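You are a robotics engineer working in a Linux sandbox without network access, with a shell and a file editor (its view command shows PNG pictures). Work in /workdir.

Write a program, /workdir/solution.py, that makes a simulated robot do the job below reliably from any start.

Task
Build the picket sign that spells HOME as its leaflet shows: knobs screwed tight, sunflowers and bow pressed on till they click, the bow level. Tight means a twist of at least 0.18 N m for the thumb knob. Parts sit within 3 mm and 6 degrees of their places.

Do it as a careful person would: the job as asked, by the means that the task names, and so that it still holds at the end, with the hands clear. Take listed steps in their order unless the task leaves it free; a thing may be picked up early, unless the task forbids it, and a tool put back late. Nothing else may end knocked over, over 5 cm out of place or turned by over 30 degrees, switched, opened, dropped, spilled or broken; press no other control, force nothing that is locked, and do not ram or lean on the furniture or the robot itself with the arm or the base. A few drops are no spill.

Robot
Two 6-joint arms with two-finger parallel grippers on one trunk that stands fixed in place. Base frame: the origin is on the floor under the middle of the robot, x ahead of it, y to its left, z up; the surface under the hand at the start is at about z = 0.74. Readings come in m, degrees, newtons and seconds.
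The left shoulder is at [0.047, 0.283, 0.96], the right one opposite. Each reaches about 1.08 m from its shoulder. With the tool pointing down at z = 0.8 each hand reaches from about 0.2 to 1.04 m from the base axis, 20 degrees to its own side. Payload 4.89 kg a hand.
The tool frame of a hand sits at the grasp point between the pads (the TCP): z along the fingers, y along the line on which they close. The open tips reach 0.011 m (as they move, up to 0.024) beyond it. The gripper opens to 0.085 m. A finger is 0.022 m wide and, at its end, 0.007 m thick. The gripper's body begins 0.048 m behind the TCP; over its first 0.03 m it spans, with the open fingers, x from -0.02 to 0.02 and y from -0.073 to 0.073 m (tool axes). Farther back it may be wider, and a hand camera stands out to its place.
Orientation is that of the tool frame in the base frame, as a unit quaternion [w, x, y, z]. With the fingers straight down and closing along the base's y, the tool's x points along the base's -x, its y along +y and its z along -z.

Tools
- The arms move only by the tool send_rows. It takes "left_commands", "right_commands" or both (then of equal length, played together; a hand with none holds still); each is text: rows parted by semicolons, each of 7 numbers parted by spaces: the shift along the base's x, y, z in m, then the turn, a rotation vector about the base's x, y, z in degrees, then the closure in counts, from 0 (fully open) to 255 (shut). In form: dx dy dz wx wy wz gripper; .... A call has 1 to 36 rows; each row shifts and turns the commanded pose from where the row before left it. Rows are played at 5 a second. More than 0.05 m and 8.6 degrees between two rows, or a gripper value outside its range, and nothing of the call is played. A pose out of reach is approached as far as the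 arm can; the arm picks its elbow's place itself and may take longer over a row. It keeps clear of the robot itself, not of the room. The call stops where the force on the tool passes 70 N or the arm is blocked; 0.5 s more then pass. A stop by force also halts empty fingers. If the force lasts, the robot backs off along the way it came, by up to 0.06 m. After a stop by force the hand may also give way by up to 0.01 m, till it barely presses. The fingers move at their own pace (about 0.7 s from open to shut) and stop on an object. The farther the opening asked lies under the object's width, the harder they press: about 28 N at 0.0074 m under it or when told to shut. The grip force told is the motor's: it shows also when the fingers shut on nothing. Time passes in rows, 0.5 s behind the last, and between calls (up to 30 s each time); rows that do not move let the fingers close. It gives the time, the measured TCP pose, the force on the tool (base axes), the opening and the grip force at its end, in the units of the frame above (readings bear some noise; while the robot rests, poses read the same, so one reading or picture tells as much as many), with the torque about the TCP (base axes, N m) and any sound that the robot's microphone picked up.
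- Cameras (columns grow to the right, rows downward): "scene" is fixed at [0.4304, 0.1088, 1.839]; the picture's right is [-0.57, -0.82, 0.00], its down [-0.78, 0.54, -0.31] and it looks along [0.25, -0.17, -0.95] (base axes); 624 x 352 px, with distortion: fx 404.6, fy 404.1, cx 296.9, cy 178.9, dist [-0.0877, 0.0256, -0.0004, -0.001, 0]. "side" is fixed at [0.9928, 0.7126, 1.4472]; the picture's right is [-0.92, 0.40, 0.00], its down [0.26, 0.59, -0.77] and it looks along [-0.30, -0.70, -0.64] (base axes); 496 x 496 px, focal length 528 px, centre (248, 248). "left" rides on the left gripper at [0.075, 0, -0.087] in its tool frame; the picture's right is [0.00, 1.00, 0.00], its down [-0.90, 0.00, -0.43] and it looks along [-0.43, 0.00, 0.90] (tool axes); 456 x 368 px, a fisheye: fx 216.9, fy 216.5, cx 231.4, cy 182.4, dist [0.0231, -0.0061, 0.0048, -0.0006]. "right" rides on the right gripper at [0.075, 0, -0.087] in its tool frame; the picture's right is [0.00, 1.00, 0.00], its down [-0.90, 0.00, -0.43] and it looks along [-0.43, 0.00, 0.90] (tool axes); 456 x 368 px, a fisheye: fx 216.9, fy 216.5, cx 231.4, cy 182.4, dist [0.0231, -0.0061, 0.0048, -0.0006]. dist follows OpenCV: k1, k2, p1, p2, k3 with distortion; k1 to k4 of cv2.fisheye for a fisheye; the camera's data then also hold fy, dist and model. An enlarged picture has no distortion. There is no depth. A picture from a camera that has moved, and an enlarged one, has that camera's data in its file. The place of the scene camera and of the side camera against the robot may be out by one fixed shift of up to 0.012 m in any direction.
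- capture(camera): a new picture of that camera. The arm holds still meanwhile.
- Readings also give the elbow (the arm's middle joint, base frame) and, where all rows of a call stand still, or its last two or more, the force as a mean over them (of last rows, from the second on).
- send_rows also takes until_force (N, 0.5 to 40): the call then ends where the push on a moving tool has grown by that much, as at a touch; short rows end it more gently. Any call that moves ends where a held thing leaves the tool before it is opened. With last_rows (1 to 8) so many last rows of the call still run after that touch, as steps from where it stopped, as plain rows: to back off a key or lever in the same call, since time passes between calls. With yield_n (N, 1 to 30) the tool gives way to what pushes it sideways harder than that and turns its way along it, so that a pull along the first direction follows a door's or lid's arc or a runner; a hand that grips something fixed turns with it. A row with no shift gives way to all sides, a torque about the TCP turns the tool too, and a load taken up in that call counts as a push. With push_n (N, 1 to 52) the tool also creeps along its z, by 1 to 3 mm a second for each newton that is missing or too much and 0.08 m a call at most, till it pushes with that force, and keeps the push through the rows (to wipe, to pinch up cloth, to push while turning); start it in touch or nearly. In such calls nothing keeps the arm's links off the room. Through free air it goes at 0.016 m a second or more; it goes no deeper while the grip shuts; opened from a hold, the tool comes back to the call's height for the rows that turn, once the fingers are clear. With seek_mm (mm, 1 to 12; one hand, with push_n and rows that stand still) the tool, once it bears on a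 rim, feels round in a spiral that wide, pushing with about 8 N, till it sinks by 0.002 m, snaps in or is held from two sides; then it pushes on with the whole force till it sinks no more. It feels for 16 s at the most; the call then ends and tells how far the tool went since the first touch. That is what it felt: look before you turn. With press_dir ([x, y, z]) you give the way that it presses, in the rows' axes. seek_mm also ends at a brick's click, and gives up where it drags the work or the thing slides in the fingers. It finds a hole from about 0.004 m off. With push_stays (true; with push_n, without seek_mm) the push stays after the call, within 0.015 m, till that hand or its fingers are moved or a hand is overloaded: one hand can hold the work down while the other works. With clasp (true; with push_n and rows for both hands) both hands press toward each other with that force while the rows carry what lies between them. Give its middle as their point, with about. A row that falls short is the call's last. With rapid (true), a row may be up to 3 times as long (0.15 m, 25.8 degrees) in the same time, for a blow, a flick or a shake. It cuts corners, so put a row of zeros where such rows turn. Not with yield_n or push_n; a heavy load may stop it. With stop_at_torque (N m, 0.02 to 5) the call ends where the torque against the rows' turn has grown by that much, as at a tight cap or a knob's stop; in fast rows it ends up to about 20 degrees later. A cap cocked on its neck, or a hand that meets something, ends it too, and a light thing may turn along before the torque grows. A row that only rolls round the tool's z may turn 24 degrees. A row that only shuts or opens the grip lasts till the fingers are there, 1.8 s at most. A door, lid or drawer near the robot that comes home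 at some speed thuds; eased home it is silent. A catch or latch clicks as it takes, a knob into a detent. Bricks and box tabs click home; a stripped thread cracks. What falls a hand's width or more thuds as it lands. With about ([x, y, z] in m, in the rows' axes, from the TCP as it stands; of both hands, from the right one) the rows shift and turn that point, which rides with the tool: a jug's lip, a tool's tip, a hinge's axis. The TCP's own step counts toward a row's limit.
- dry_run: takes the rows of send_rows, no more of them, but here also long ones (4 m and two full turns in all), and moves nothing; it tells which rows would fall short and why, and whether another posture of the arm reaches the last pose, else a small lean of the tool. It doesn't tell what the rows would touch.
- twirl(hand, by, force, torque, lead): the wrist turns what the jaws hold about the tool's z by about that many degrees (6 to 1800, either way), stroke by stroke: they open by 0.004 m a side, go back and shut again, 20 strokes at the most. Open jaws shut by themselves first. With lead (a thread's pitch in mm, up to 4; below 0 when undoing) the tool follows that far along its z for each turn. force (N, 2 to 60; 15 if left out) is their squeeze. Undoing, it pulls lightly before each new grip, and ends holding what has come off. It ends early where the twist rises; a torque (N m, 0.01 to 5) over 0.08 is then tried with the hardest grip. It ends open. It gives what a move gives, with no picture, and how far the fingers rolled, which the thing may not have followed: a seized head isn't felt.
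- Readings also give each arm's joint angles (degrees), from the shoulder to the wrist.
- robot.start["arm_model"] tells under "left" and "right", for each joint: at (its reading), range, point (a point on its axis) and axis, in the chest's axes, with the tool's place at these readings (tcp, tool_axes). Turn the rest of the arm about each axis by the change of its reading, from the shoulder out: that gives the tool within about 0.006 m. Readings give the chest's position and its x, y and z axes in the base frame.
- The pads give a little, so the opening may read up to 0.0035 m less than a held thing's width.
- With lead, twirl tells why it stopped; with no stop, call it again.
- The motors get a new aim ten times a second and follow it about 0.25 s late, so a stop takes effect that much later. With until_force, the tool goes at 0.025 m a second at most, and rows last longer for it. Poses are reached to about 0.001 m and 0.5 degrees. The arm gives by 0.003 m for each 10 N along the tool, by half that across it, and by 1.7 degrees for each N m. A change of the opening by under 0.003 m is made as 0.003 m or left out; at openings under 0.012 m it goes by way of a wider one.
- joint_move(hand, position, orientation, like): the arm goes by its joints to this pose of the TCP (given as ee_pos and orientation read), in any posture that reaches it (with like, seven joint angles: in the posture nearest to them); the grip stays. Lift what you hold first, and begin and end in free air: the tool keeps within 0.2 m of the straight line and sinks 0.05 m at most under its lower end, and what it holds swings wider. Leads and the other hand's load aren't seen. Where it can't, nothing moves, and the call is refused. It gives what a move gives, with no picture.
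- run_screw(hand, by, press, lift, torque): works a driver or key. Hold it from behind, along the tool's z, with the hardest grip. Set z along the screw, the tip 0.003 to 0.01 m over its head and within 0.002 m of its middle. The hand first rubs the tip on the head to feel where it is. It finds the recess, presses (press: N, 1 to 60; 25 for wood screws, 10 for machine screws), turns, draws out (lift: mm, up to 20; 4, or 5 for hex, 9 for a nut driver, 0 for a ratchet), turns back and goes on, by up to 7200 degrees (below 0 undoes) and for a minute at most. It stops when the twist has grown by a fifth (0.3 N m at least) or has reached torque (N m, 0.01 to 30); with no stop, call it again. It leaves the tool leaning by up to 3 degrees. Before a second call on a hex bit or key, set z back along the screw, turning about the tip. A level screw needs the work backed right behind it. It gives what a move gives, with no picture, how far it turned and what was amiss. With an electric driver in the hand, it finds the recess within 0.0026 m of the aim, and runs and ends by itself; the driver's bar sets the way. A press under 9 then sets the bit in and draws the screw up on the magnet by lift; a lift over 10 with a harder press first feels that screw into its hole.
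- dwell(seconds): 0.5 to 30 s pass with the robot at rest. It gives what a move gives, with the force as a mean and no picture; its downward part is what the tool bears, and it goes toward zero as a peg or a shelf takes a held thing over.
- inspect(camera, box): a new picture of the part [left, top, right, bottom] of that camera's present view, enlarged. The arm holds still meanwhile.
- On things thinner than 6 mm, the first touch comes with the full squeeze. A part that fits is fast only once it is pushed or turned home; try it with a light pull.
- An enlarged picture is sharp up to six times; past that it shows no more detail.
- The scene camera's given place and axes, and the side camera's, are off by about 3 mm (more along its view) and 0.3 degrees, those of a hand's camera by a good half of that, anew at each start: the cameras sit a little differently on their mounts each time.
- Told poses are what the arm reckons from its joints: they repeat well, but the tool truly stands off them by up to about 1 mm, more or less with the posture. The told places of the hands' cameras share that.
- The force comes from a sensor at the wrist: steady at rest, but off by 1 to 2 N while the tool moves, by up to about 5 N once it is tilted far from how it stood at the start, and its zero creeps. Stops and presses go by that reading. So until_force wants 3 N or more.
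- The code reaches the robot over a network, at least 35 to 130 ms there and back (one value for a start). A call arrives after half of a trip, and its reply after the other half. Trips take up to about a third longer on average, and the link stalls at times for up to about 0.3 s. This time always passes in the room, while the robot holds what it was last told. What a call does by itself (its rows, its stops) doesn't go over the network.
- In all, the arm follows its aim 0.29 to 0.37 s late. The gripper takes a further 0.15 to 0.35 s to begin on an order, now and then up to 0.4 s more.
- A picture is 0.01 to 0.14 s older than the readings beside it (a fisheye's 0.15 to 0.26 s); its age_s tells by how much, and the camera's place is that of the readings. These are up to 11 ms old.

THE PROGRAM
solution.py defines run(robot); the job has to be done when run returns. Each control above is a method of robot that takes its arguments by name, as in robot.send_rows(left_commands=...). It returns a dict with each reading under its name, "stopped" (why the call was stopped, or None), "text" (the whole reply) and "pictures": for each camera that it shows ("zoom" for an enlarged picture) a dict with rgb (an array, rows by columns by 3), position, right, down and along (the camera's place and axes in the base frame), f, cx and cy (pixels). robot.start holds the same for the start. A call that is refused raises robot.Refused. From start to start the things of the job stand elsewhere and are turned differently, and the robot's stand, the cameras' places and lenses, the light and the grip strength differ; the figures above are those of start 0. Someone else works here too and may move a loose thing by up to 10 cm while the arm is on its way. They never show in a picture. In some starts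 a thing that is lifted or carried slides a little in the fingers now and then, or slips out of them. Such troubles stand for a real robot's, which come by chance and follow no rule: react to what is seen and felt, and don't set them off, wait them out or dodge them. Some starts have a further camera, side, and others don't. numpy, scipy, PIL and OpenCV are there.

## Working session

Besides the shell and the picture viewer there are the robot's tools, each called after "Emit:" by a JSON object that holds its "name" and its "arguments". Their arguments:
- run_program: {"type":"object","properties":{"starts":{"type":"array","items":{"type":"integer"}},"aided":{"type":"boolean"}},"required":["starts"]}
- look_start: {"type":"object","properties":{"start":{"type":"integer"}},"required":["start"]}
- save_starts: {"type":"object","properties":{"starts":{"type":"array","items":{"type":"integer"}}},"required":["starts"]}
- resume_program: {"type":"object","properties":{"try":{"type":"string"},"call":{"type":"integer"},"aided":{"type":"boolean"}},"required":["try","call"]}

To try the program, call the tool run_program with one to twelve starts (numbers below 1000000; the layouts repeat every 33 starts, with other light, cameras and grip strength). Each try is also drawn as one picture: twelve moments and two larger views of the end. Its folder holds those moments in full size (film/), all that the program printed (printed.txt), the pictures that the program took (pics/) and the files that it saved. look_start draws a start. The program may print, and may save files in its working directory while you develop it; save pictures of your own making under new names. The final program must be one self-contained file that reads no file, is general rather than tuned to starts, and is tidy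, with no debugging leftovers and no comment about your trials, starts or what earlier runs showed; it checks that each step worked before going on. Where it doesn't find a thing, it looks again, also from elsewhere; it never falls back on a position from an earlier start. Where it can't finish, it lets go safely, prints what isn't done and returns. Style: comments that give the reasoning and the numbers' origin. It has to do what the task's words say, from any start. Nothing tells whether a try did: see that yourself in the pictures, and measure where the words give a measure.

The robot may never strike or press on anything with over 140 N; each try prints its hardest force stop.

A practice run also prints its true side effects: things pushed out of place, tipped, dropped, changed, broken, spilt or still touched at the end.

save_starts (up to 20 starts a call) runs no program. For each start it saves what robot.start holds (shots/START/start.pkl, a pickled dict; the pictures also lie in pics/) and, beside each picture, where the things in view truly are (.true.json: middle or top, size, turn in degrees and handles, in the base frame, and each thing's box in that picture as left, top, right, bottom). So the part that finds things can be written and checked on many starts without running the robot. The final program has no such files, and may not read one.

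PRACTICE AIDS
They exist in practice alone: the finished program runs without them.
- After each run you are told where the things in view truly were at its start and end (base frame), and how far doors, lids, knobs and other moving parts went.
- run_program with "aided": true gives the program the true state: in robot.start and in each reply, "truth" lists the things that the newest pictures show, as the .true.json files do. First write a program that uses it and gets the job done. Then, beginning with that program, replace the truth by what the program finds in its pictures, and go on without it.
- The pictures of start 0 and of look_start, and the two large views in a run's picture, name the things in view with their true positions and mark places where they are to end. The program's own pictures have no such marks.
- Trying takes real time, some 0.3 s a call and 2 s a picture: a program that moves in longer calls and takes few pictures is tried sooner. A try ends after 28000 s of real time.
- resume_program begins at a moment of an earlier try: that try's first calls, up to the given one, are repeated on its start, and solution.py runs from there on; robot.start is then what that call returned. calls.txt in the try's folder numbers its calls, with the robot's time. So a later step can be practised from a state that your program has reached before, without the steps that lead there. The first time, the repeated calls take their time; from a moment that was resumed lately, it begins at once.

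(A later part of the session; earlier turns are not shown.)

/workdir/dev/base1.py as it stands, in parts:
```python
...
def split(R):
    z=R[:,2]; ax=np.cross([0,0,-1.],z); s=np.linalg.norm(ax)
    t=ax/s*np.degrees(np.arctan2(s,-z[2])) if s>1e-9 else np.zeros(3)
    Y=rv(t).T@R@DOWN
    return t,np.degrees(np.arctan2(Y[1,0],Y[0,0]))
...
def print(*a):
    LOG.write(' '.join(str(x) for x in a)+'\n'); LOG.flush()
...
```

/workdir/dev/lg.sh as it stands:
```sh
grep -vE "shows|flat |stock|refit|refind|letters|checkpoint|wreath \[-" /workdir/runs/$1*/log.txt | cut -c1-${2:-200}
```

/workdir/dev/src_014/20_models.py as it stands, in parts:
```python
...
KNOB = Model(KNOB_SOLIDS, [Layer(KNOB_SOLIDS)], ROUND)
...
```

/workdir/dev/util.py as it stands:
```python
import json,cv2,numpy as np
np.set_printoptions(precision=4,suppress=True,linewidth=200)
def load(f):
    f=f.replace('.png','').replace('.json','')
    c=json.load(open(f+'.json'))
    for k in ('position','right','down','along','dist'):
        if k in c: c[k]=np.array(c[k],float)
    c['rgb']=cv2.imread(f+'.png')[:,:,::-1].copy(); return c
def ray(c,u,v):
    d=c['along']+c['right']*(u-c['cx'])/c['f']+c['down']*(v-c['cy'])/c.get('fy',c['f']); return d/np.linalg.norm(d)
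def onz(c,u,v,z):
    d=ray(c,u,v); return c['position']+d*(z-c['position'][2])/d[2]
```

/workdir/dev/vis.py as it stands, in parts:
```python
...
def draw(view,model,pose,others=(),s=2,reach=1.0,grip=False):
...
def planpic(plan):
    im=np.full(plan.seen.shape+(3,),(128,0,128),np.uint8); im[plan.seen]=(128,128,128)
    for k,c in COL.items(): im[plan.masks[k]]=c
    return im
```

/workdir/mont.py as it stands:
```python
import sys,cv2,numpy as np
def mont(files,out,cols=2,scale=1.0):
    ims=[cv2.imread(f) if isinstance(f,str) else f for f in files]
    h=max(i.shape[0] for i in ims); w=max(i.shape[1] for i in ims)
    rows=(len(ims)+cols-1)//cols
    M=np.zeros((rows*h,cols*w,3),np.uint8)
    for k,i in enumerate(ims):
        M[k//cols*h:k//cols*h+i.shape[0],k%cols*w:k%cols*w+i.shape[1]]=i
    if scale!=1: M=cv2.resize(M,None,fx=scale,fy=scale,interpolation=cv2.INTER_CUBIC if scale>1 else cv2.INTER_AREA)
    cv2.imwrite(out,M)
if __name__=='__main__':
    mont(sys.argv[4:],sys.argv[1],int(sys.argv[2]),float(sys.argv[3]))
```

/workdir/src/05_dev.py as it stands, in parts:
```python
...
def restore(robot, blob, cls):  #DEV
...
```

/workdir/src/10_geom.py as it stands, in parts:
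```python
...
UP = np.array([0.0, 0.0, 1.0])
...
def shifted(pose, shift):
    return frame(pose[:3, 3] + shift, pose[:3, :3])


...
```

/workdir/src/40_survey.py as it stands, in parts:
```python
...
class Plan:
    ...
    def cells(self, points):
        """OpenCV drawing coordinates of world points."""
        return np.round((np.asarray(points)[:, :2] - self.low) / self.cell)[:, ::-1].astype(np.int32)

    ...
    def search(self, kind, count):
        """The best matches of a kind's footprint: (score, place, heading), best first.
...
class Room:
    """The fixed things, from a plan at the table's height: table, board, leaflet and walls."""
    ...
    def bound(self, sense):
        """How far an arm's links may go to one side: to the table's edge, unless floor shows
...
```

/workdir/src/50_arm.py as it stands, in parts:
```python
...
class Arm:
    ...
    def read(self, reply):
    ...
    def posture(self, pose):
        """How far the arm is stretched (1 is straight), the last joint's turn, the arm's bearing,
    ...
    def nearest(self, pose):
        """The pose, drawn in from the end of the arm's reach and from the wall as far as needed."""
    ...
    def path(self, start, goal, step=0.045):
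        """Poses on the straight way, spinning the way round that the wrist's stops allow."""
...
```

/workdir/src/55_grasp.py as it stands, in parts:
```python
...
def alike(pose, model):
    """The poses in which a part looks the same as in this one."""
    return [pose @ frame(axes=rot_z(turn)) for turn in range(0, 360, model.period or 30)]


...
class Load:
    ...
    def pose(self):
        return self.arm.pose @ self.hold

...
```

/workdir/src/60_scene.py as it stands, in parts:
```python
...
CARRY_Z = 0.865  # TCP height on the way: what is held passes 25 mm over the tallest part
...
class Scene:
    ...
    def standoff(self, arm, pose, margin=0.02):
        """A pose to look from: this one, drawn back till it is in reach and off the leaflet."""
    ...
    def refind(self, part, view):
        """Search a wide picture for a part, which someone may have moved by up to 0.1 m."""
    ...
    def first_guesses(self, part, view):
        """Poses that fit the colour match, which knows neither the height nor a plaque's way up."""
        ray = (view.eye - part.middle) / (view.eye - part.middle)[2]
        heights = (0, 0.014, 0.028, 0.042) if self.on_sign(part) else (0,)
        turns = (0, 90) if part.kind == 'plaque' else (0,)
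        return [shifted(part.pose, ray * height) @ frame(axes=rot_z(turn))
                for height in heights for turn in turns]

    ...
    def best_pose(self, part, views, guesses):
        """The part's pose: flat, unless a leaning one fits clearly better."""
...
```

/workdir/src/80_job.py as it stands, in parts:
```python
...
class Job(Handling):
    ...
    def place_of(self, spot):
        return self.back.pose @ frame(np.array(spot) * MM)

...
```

View /workdir/m.png

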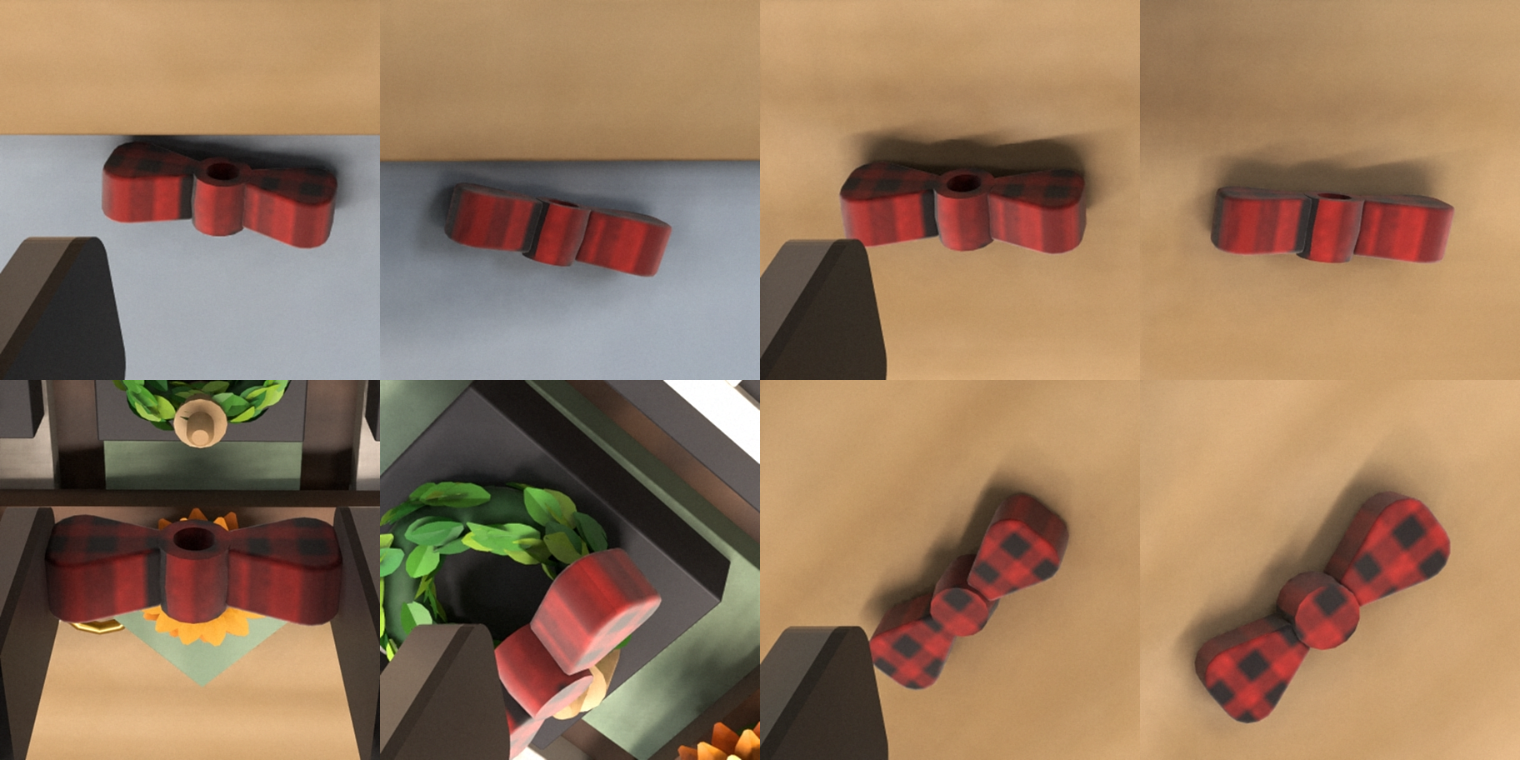

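```bash
cd /workdir && cat > dev/off.py <<'EOF'
# offline: whole program + helpers; job(run,'09') rebuilds the Job of a checkpoint without a robot
import glob,json,sys,time,pickle,base64
exec(''.join(open(f).read() for f in sorted(glob.glob('/workdir/src/*.py'))))
_t=open('/workdir/dev/vis.py').read().split('\n'); exec('\n'.join(_t[2:]))
def note(*a,level=1):
    if level==1 and VERB: print(*a)
VERB=True
class _R:
    n=0
    def __init__(s): s.start=pickle.load(open('/workdir/shots/0/start.pkl','rb'))
def job(run,name):
    v=VERB; j=restore(_R(),base64.b64encode(open('/workdir/runs/%s/state_%s.pkl'%(run,name),'rb').read()),Job); return j
_lv=lv
def lv(run,n):
    v=_lv(run,n); v.load=[]; return v
EOF
cat > /tmp/v.py <<'EOF'
exec(open('/workdir/dev/off.py').read())
j=job('015_start18','09'); a=j.arms[1]
print('table',j.room.table,'board',j.room.board,'bound',a.bound,'base',a.base)
views=[lv('015_start18',n) for n in (126,127,128)]
p=[q for q in j.loose if q.kind=='knob'][0]
j.refind(p,views[0]); p.pose=j.best_pose(p,views,j.first_guesses(p,views[0])).pose
print(p.pose)
plan=j.plan(p,alike(j.place_of((-62,-99,18)),KNOB),0)
tool=p.pose@plan.grasp.tool; print(tool, a.posture(tool))
hov=j.standoff(a,shifted(tool,-0.045*tool[:3,2]),0.005)
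start=views[2].tool; end=a.nearest(shifted(hov,UP*max(0,CARRY_Z-hov[2,3])))
for q in a.path(start,end): print(q[:3,3],np.array(a.posture(q)))
for v in views: print('view',v.tool[:3,3],np.array(a.posture(v.tool)))
m=pickle.load(open('/workdir/shots/18/start.pkl','rb'))['arm_model']['right']
for k in m: print(k,np.array(m[k]))
ims=[draw(v,KNOB,p.pose,s=1) for v in views]; mont(ims,'/workdir/m.png',3)
EOF
python3 /tmp/v.py
```

```text
table [[ 0.5444  0.514 ]
 [ 0.5483 -0.7478]
 [ 1.3499 -0.7453]
 [ 1.346   0.5165]] board [[ 0.56  -0.545]
 [ 0.926 -0.545]
 [ 0.926  0.313]
 [ 0.56   0.313]] bound 1.0021380186080933 base [ 0.0601 -0.42    0.9599]
    refind [(0.82, [-4.0, -6.0], 0.0)]
      flat 0.54 [ 696.18 -558.09  741.67] tilt 0.06 head -4.92 free 0.73 [ 696.96 -555.11  743.15] tilt 16.97 head 4.56
[[ 0.9895 -0.1088 -0.095   0.697 ]
 [ 0.0788  0.9579 -0.2759 -0.5551]
 [ 0.121   0.2655  0.9565  0.7431]
 [ 0.      0.      0.      1.    ]]
[[-0.2032  0.9745  0.095   0.6943]
 [ 0.946   0.1704  0.2759 -0.5627]
 [ 0.2527  0.1459 -0.9565  0.7696]
 [ 0.      0.      0.      1.    ]] (np.float64(0.6541724491782732), np.float64(-47.57967763213681), np.float64(-30.88785309178111), np.float64(0.763263909070033))
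[ 0.7321 -0.4972  0.8576] [  0.7107  18.0822 -17.9676   0.6638]
[ 0.7286 -0.5037  0.8582] [  0.7061  12.6393 -19.1158   0.6732]
[ 0.7251 -0.5102  0.8588] [  0.7017   7.2064 -20.2725   0.6825]
[ 0.7216 -0.5167  0.8595] [  0.6977   1.7843 -21.4368   0.6918]
[ 0.7181 -0.5232  0.8601] [  0.6939  -3.626  -22.6074   0.701 ]
[ 0.7146 -0.5297  0.8607] [  0.6905  -9.0234 -23.7831   0.7101]
[ 0.7111 -0.5362  0.8613] [  0.6873 -14.407  -24.9627   0.7192]
[ 0.7076 -0.5427  0.8619] [  0.6845 -19.7758 -26.1449   0.7282]
[ 0.7041 -0.5492  0.8625] [  0.6819 -25.1291 -27.3285   0.7372]
[ 0.7006 -0.5557  0.8631] [  0.6797 -30.4659 -28.512    0.7461]
[ 0.6971 -0.5622  0.8638] [  0.6778 -35.7855 -29.6943   0.755 ]
[ 0.6936 -0.5687  0.8644] [  0.6763 -41.0871 -30.874    0.7638]
[ 0.6901 -0.5751  0.865 ] [  0.675  -46.3701 -32.0498   0.7726]
view [ 0.6968 -0.5519  0.9181] [  0.701   23.615  -23.5005   0.7039]
view [ 0.6522 -0.6179  0.8584] [  0.6472  30.9909 -30.8763   0.7516]
view [ 0.7321 -0.4972  0.8576] [  0.7107  18.0822 -17.9676   0.6638]
at [-12.79  -0.4    0.   100.92 100.55  90.03 -12.83]
range [[-170.  170.]
 [ -95.  112.]
 [   0.    0.]
 [   2.  164.]
 [ -66.  273.]
 [-170.  170.]
 [-175.  175.]]
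point [[ 0.06   -0.42    0.    ]
 [ 0.0906 -0.2854  0.    ]
 [ 0.0906 -0.2854  0.    ]
 [ 0.0587 -0.4125  0.425 ]
 [ 0.4345 -0.4978  0.3534]
 [ 0.4626 -0.374   0.3534]
 [ 0.5602 -0.3962  0.2534]]
axis [[ 0.      0.      1.    ]
 [ 0.2214  0.9752  0.    ]
 [ 0.      0.      0.    ]
 [ 0.2214  0.9752  0.    ]
 [-0.2214 -0.9752  0.    ]
 [-0.9752  0.2214 -0.0004]
 [ 0.0003 -0.0005 -1.    ]]
slides [False False False False False False False]
tcp [ 0.5602 -0.3963  0.1114]
tool_axes [[-1.     -0.0007 -0.0003]
 [-0.0007  1.     -0.0005]
 [ 0.0003 -0.0005 -1.    ]]
```

View /workdir/m.png

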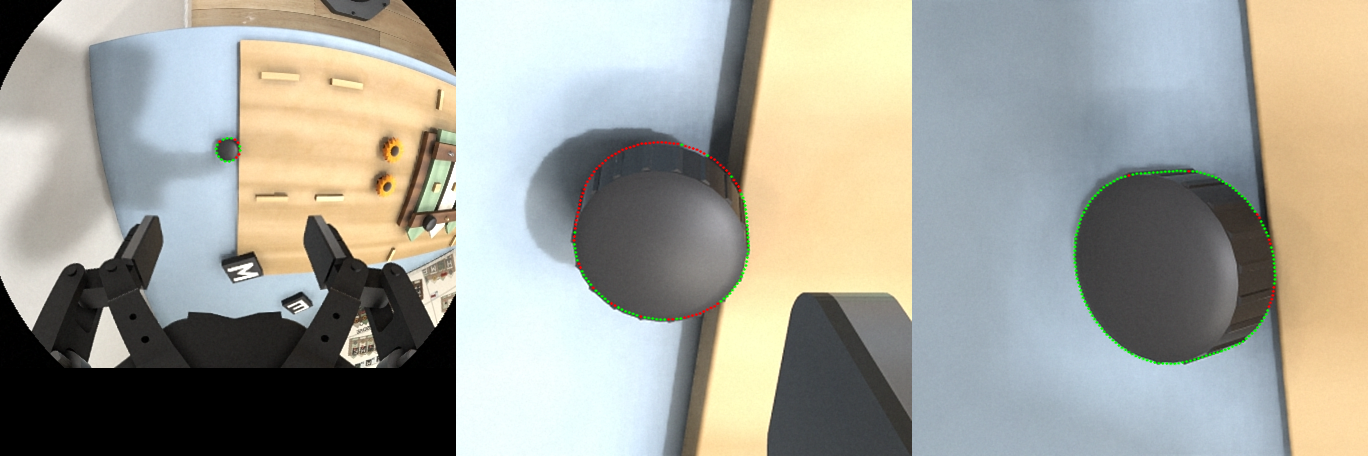

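```bash
cd /workdir && cat > /tmp/v.py <<'EOF'
exec(open('/workdir/dev/off.py').read())
for f in sorted(glob.glob('/workdir/runs/01[45]*/state_00.pkl')):
    r=f.split('/')[-2]; j=job(r,'00')
    parts=[]
    for idx in ((0,),(0,1),(0,1,2),(3,),(3,4),(3,4,5)):
        vs=[lv(r,n) for n in idx]; parts.append(Room(vs).bound(1 if idx[0]==0 else -1))
    room=Room([lv(r,n) for n in range(6)])
    print(r,'edges %.3f %.3f'%(j.room.table[:,1].max(),j.room.table[:,1].min()),'bounds',np.array([a.bound for a in j.arms]),np.array(parts),'all %.3f %.3f'%(room.bound(1),room.bound(-1)))
ims=[]
for idx in ((3,),(3,4),(3,4,5)):
    room=Room([lv('015_start18',n) for n in idx]); im=planpic(room.plan); cv2.polylines(im,[room.plan.cells(room.table)],True,(0,0,255),1); ims.append(im)
ims.append(lv('015_start18',3).rgb.astype(np.uint8)[:,:,::-1])
mont(ims,'/workdir/m.png',2)
EOF
python3 /tmp/v.py
```

```text
014_start0 edges 0.613 -0.644 bounds [0.7137 0.6447] [0.514  0.61   0.7137 0.6283 0.641  0.6447] all 0.713 0.644
014_start10 edges 0.613 -0.638 bounds [0.713 0.638] [0.5066 0.613  0.713  0.5356 0.638  0.638 ] all 0.713 0.638
014_start2 edges 0.559 -0.695 bounds [0.7722 0.7089] [0.7722 0.659  0.659  0.5931 0.7089 0.6955] all 0.659 0.695
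014_start3 edges 0.610 -0.644 bounds [0.71  0.644] [0.199  0.607  0.71   0.5827 0.641  0.644 ] all 0.710 0.644
015_start1 edges 0.658 -0.596 bounds [0.758  0.5976] [0.379  0.6699 0.758  0.5    0.5976 0.5963] all 0.758 0.596
015_start10 edges 0.613 -0.638 bounds [0.713 0.638] [0.5066 0.604  0.713  0.5307 0.638  0.638 ] all 0.713 0.638
015_start13 edges 0.610 -0.641 bounds [0.71  0.641] [0.3526 0.607  0.71   0.5923 0.641  0.641 ] all 0.710 0.641
015_start15 edges 0.613 -0.641 bounds [0.713 0.644] [0.2267 0.61   0.713  0.509  0.644  0.641 ] all 0.713 0.641
015_start18 edges 0.516 -0.748 bounds [0.7637 1.0021] [0.7637 0.614  0.614  0.3529 1.0021 0.746 ] all 0.616 0.748
015_start4 edges 0.664 -0.596 bounds [0.766 0.596] [0.226  0.631  0.766  0.509  0.5937 0.596 ] all 0.764 0.596
015_start6 edges 0.607 -0.644 bounds [0.707 0.644] [0.5247 0.607  0.707  0.5741 0.644  0.644 ] all 0.707 0.644
015_start8 edges 0.562 -0.692 bounds [0.7683 0.692 ] [0.7683 0.6596 0.662  0.3222 0.662  0.692 ] all 0.662 0.692
```

View /workdir/m.png

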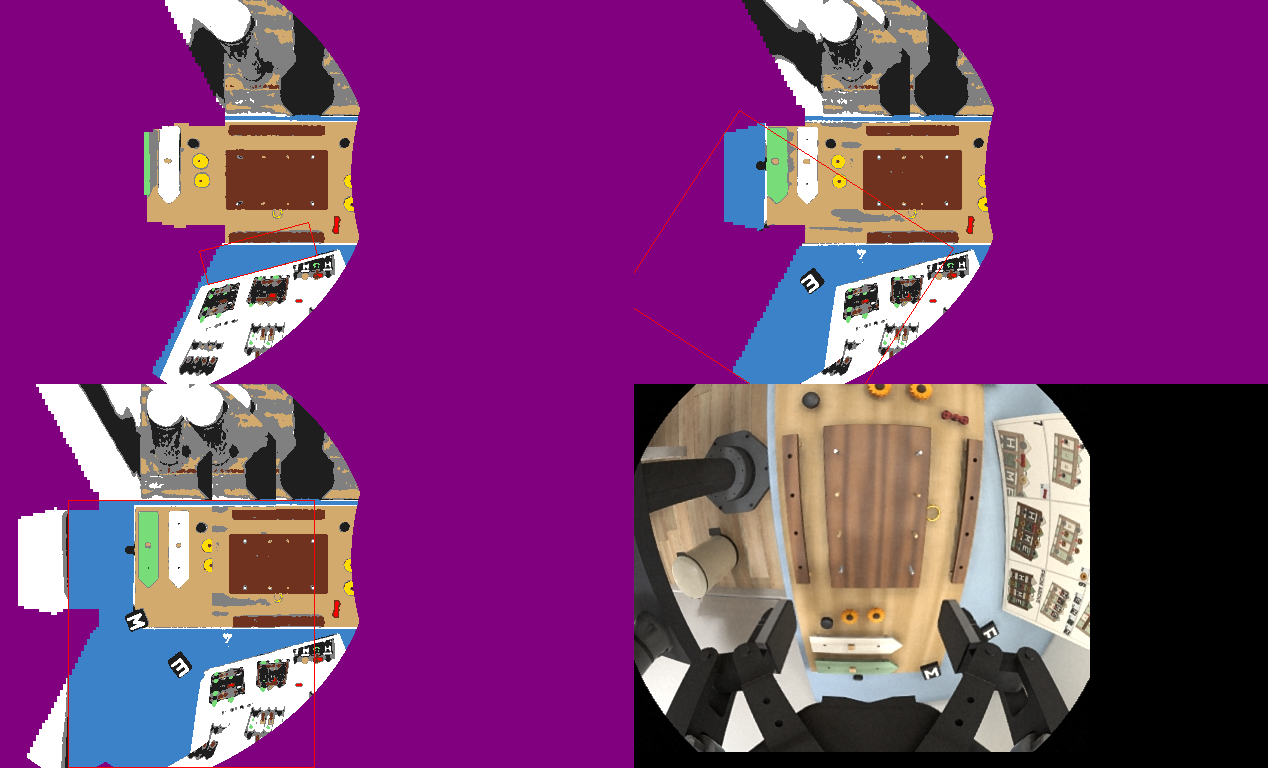

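```bash
cd /workdir && ls shots | tr '\n' ' '; python3 - <<'EOF'
import json,glob,collections
t=json.load(open('/workdir/shots/4/pics/000_scene.true.json'))['things']
print([x for x in t if 'bow' in x['name']][:1])
for s in range(20):
    seen={}
    for f in glob.glob('/workdir/shots/%d/pics/*.true.json'%s):
        for x in json.load(open(f))['things']:
            p=x.get('middle') or x.get('top')
            seen[(x['name'],tuple(p))]=x
    out=[]
    normal={'thumb knob':(.758,),'sunflower button':(.759,.76),'white picket':(.765,),'green picket':(.765,),'cross rail':(.761,.762),'wreath plaque':(.765,),'sign back':(.769,)}
    for (n,p),x in seen.items():
        z=round(p[2],3)
        ok=normal.get(n,(.757,) if 'letter' in n else (.755,))
        if z not in ok: out.append('%s z%.3f'%(n.replace(' plaque','').replace(' button','').replace('letter ','').replace('thumb ',''),p[2]))
    print(s,len(seen),'; '.join(out))
EOF
```

```text
0 1 10 11 12 13 14 15 16 17 18 19 2 3 4 5 6 7 8 9 []Traceback (most recent call last):
  File "<stdin>", line 9, in <module>
TypeError: 'NoneType' object is not iterable
```

```bash
cd /workdir && cat > /tmp/v.py <<'EOF'
exec(open('/workdir/dev/off.py').read())
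import re
def nums(run,step,pat='located'):
    t=open('/workdir/runs/%s/log.txt'%run).read(); t=t[t.index('STEP %d '%step):]
    return [l for l in t.split('\n') if pat in l]
ims=[]
for run,step,k in (('015_start1',3,0),('015_start13',3,0),('015_start8',12,0),('015_start8',13,0)):
    l=nums(run,step)[k]; print(run,l); n=int(re.search(r'views (\d+)',l).group(1))
    ims+=[cv2.resize(lv(run,n+i).rgb.astype(np.uint8)[:,:,::-1],(400,400) if i else (400,323)) for i in (0,1,2)]
mont(ims,'/workdir/m.png',6,0.7)
EOF
python3 /tmp/v.py; dev/lg.sh 015_start8 150 | awk '/STEP 12/,/STEP 14/' | grep -E "STEP|located|plan|PLAN|MISS"
```

```text
015_start1   located green picket [ 680.9 -395.   753.6] tilt 19.1 head 3.48 share 0.76 views 54 
015_start13   located green picket [607.7 162.5 763.5] tilt 32.4 head -16.02 share 0.76 views 80 
015_start8   located sunflower [ 857.2 -278.3  739.4] tilt 0.0 head 1.81 share 0.57 views 169 
015_start8   located sunflower [ 796.7 -311.1  732. ] tilt 22.0 head -4.48 share 0.58 views 187 
STEP 12 sunflower (62.0, -33.0, 18.0) t 1388.8
  located sunflower [ 857.2 -278.3  739.4] tilt 0.0 head 1.81 share 0.57 views 169 
  NO PLAN
  located sunflower [ 792.1 -302.7  739.5] tilt 0.1 head -5.51 share 0.56 views 172 
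  NO PLAN
  located sunflower [ 855.2 -274.8  749.2] tilt 0.0 head -7.72 share 0.85 views 175 
  plan direct right spin 0 pitch 0 offset 0 open 53 cost 0.0 goal [842.8 -88.4 781. ] tilt 0.0 head 2.14
STEP 13 sunflower (-62.0, -33.0, 18.0) t 1517.0
  located sunflower [ 796.7 -311.1  732. ] tilt 22.0 head -4.48 share 0.58 views 187 
  NO PLAN
  located sunflower [ 792.3 -302.8  739.4] tilt 0.1 head -1.16 share 0.52 views 190 NOT THERE
  MISS 1
  located sunflower [ 790.4 -299.4  748. ] tilt 0.0 head 2.71 share 0.67 views 193 
  plan direct right spin 0 pitch 0 offset 0 open 53 cost 0.0 goal [719.9 -93.3 781. ] tilt 0.0 head 2.22
STEP 14 H (0, 99.0, 9.0) t 1607.1
```

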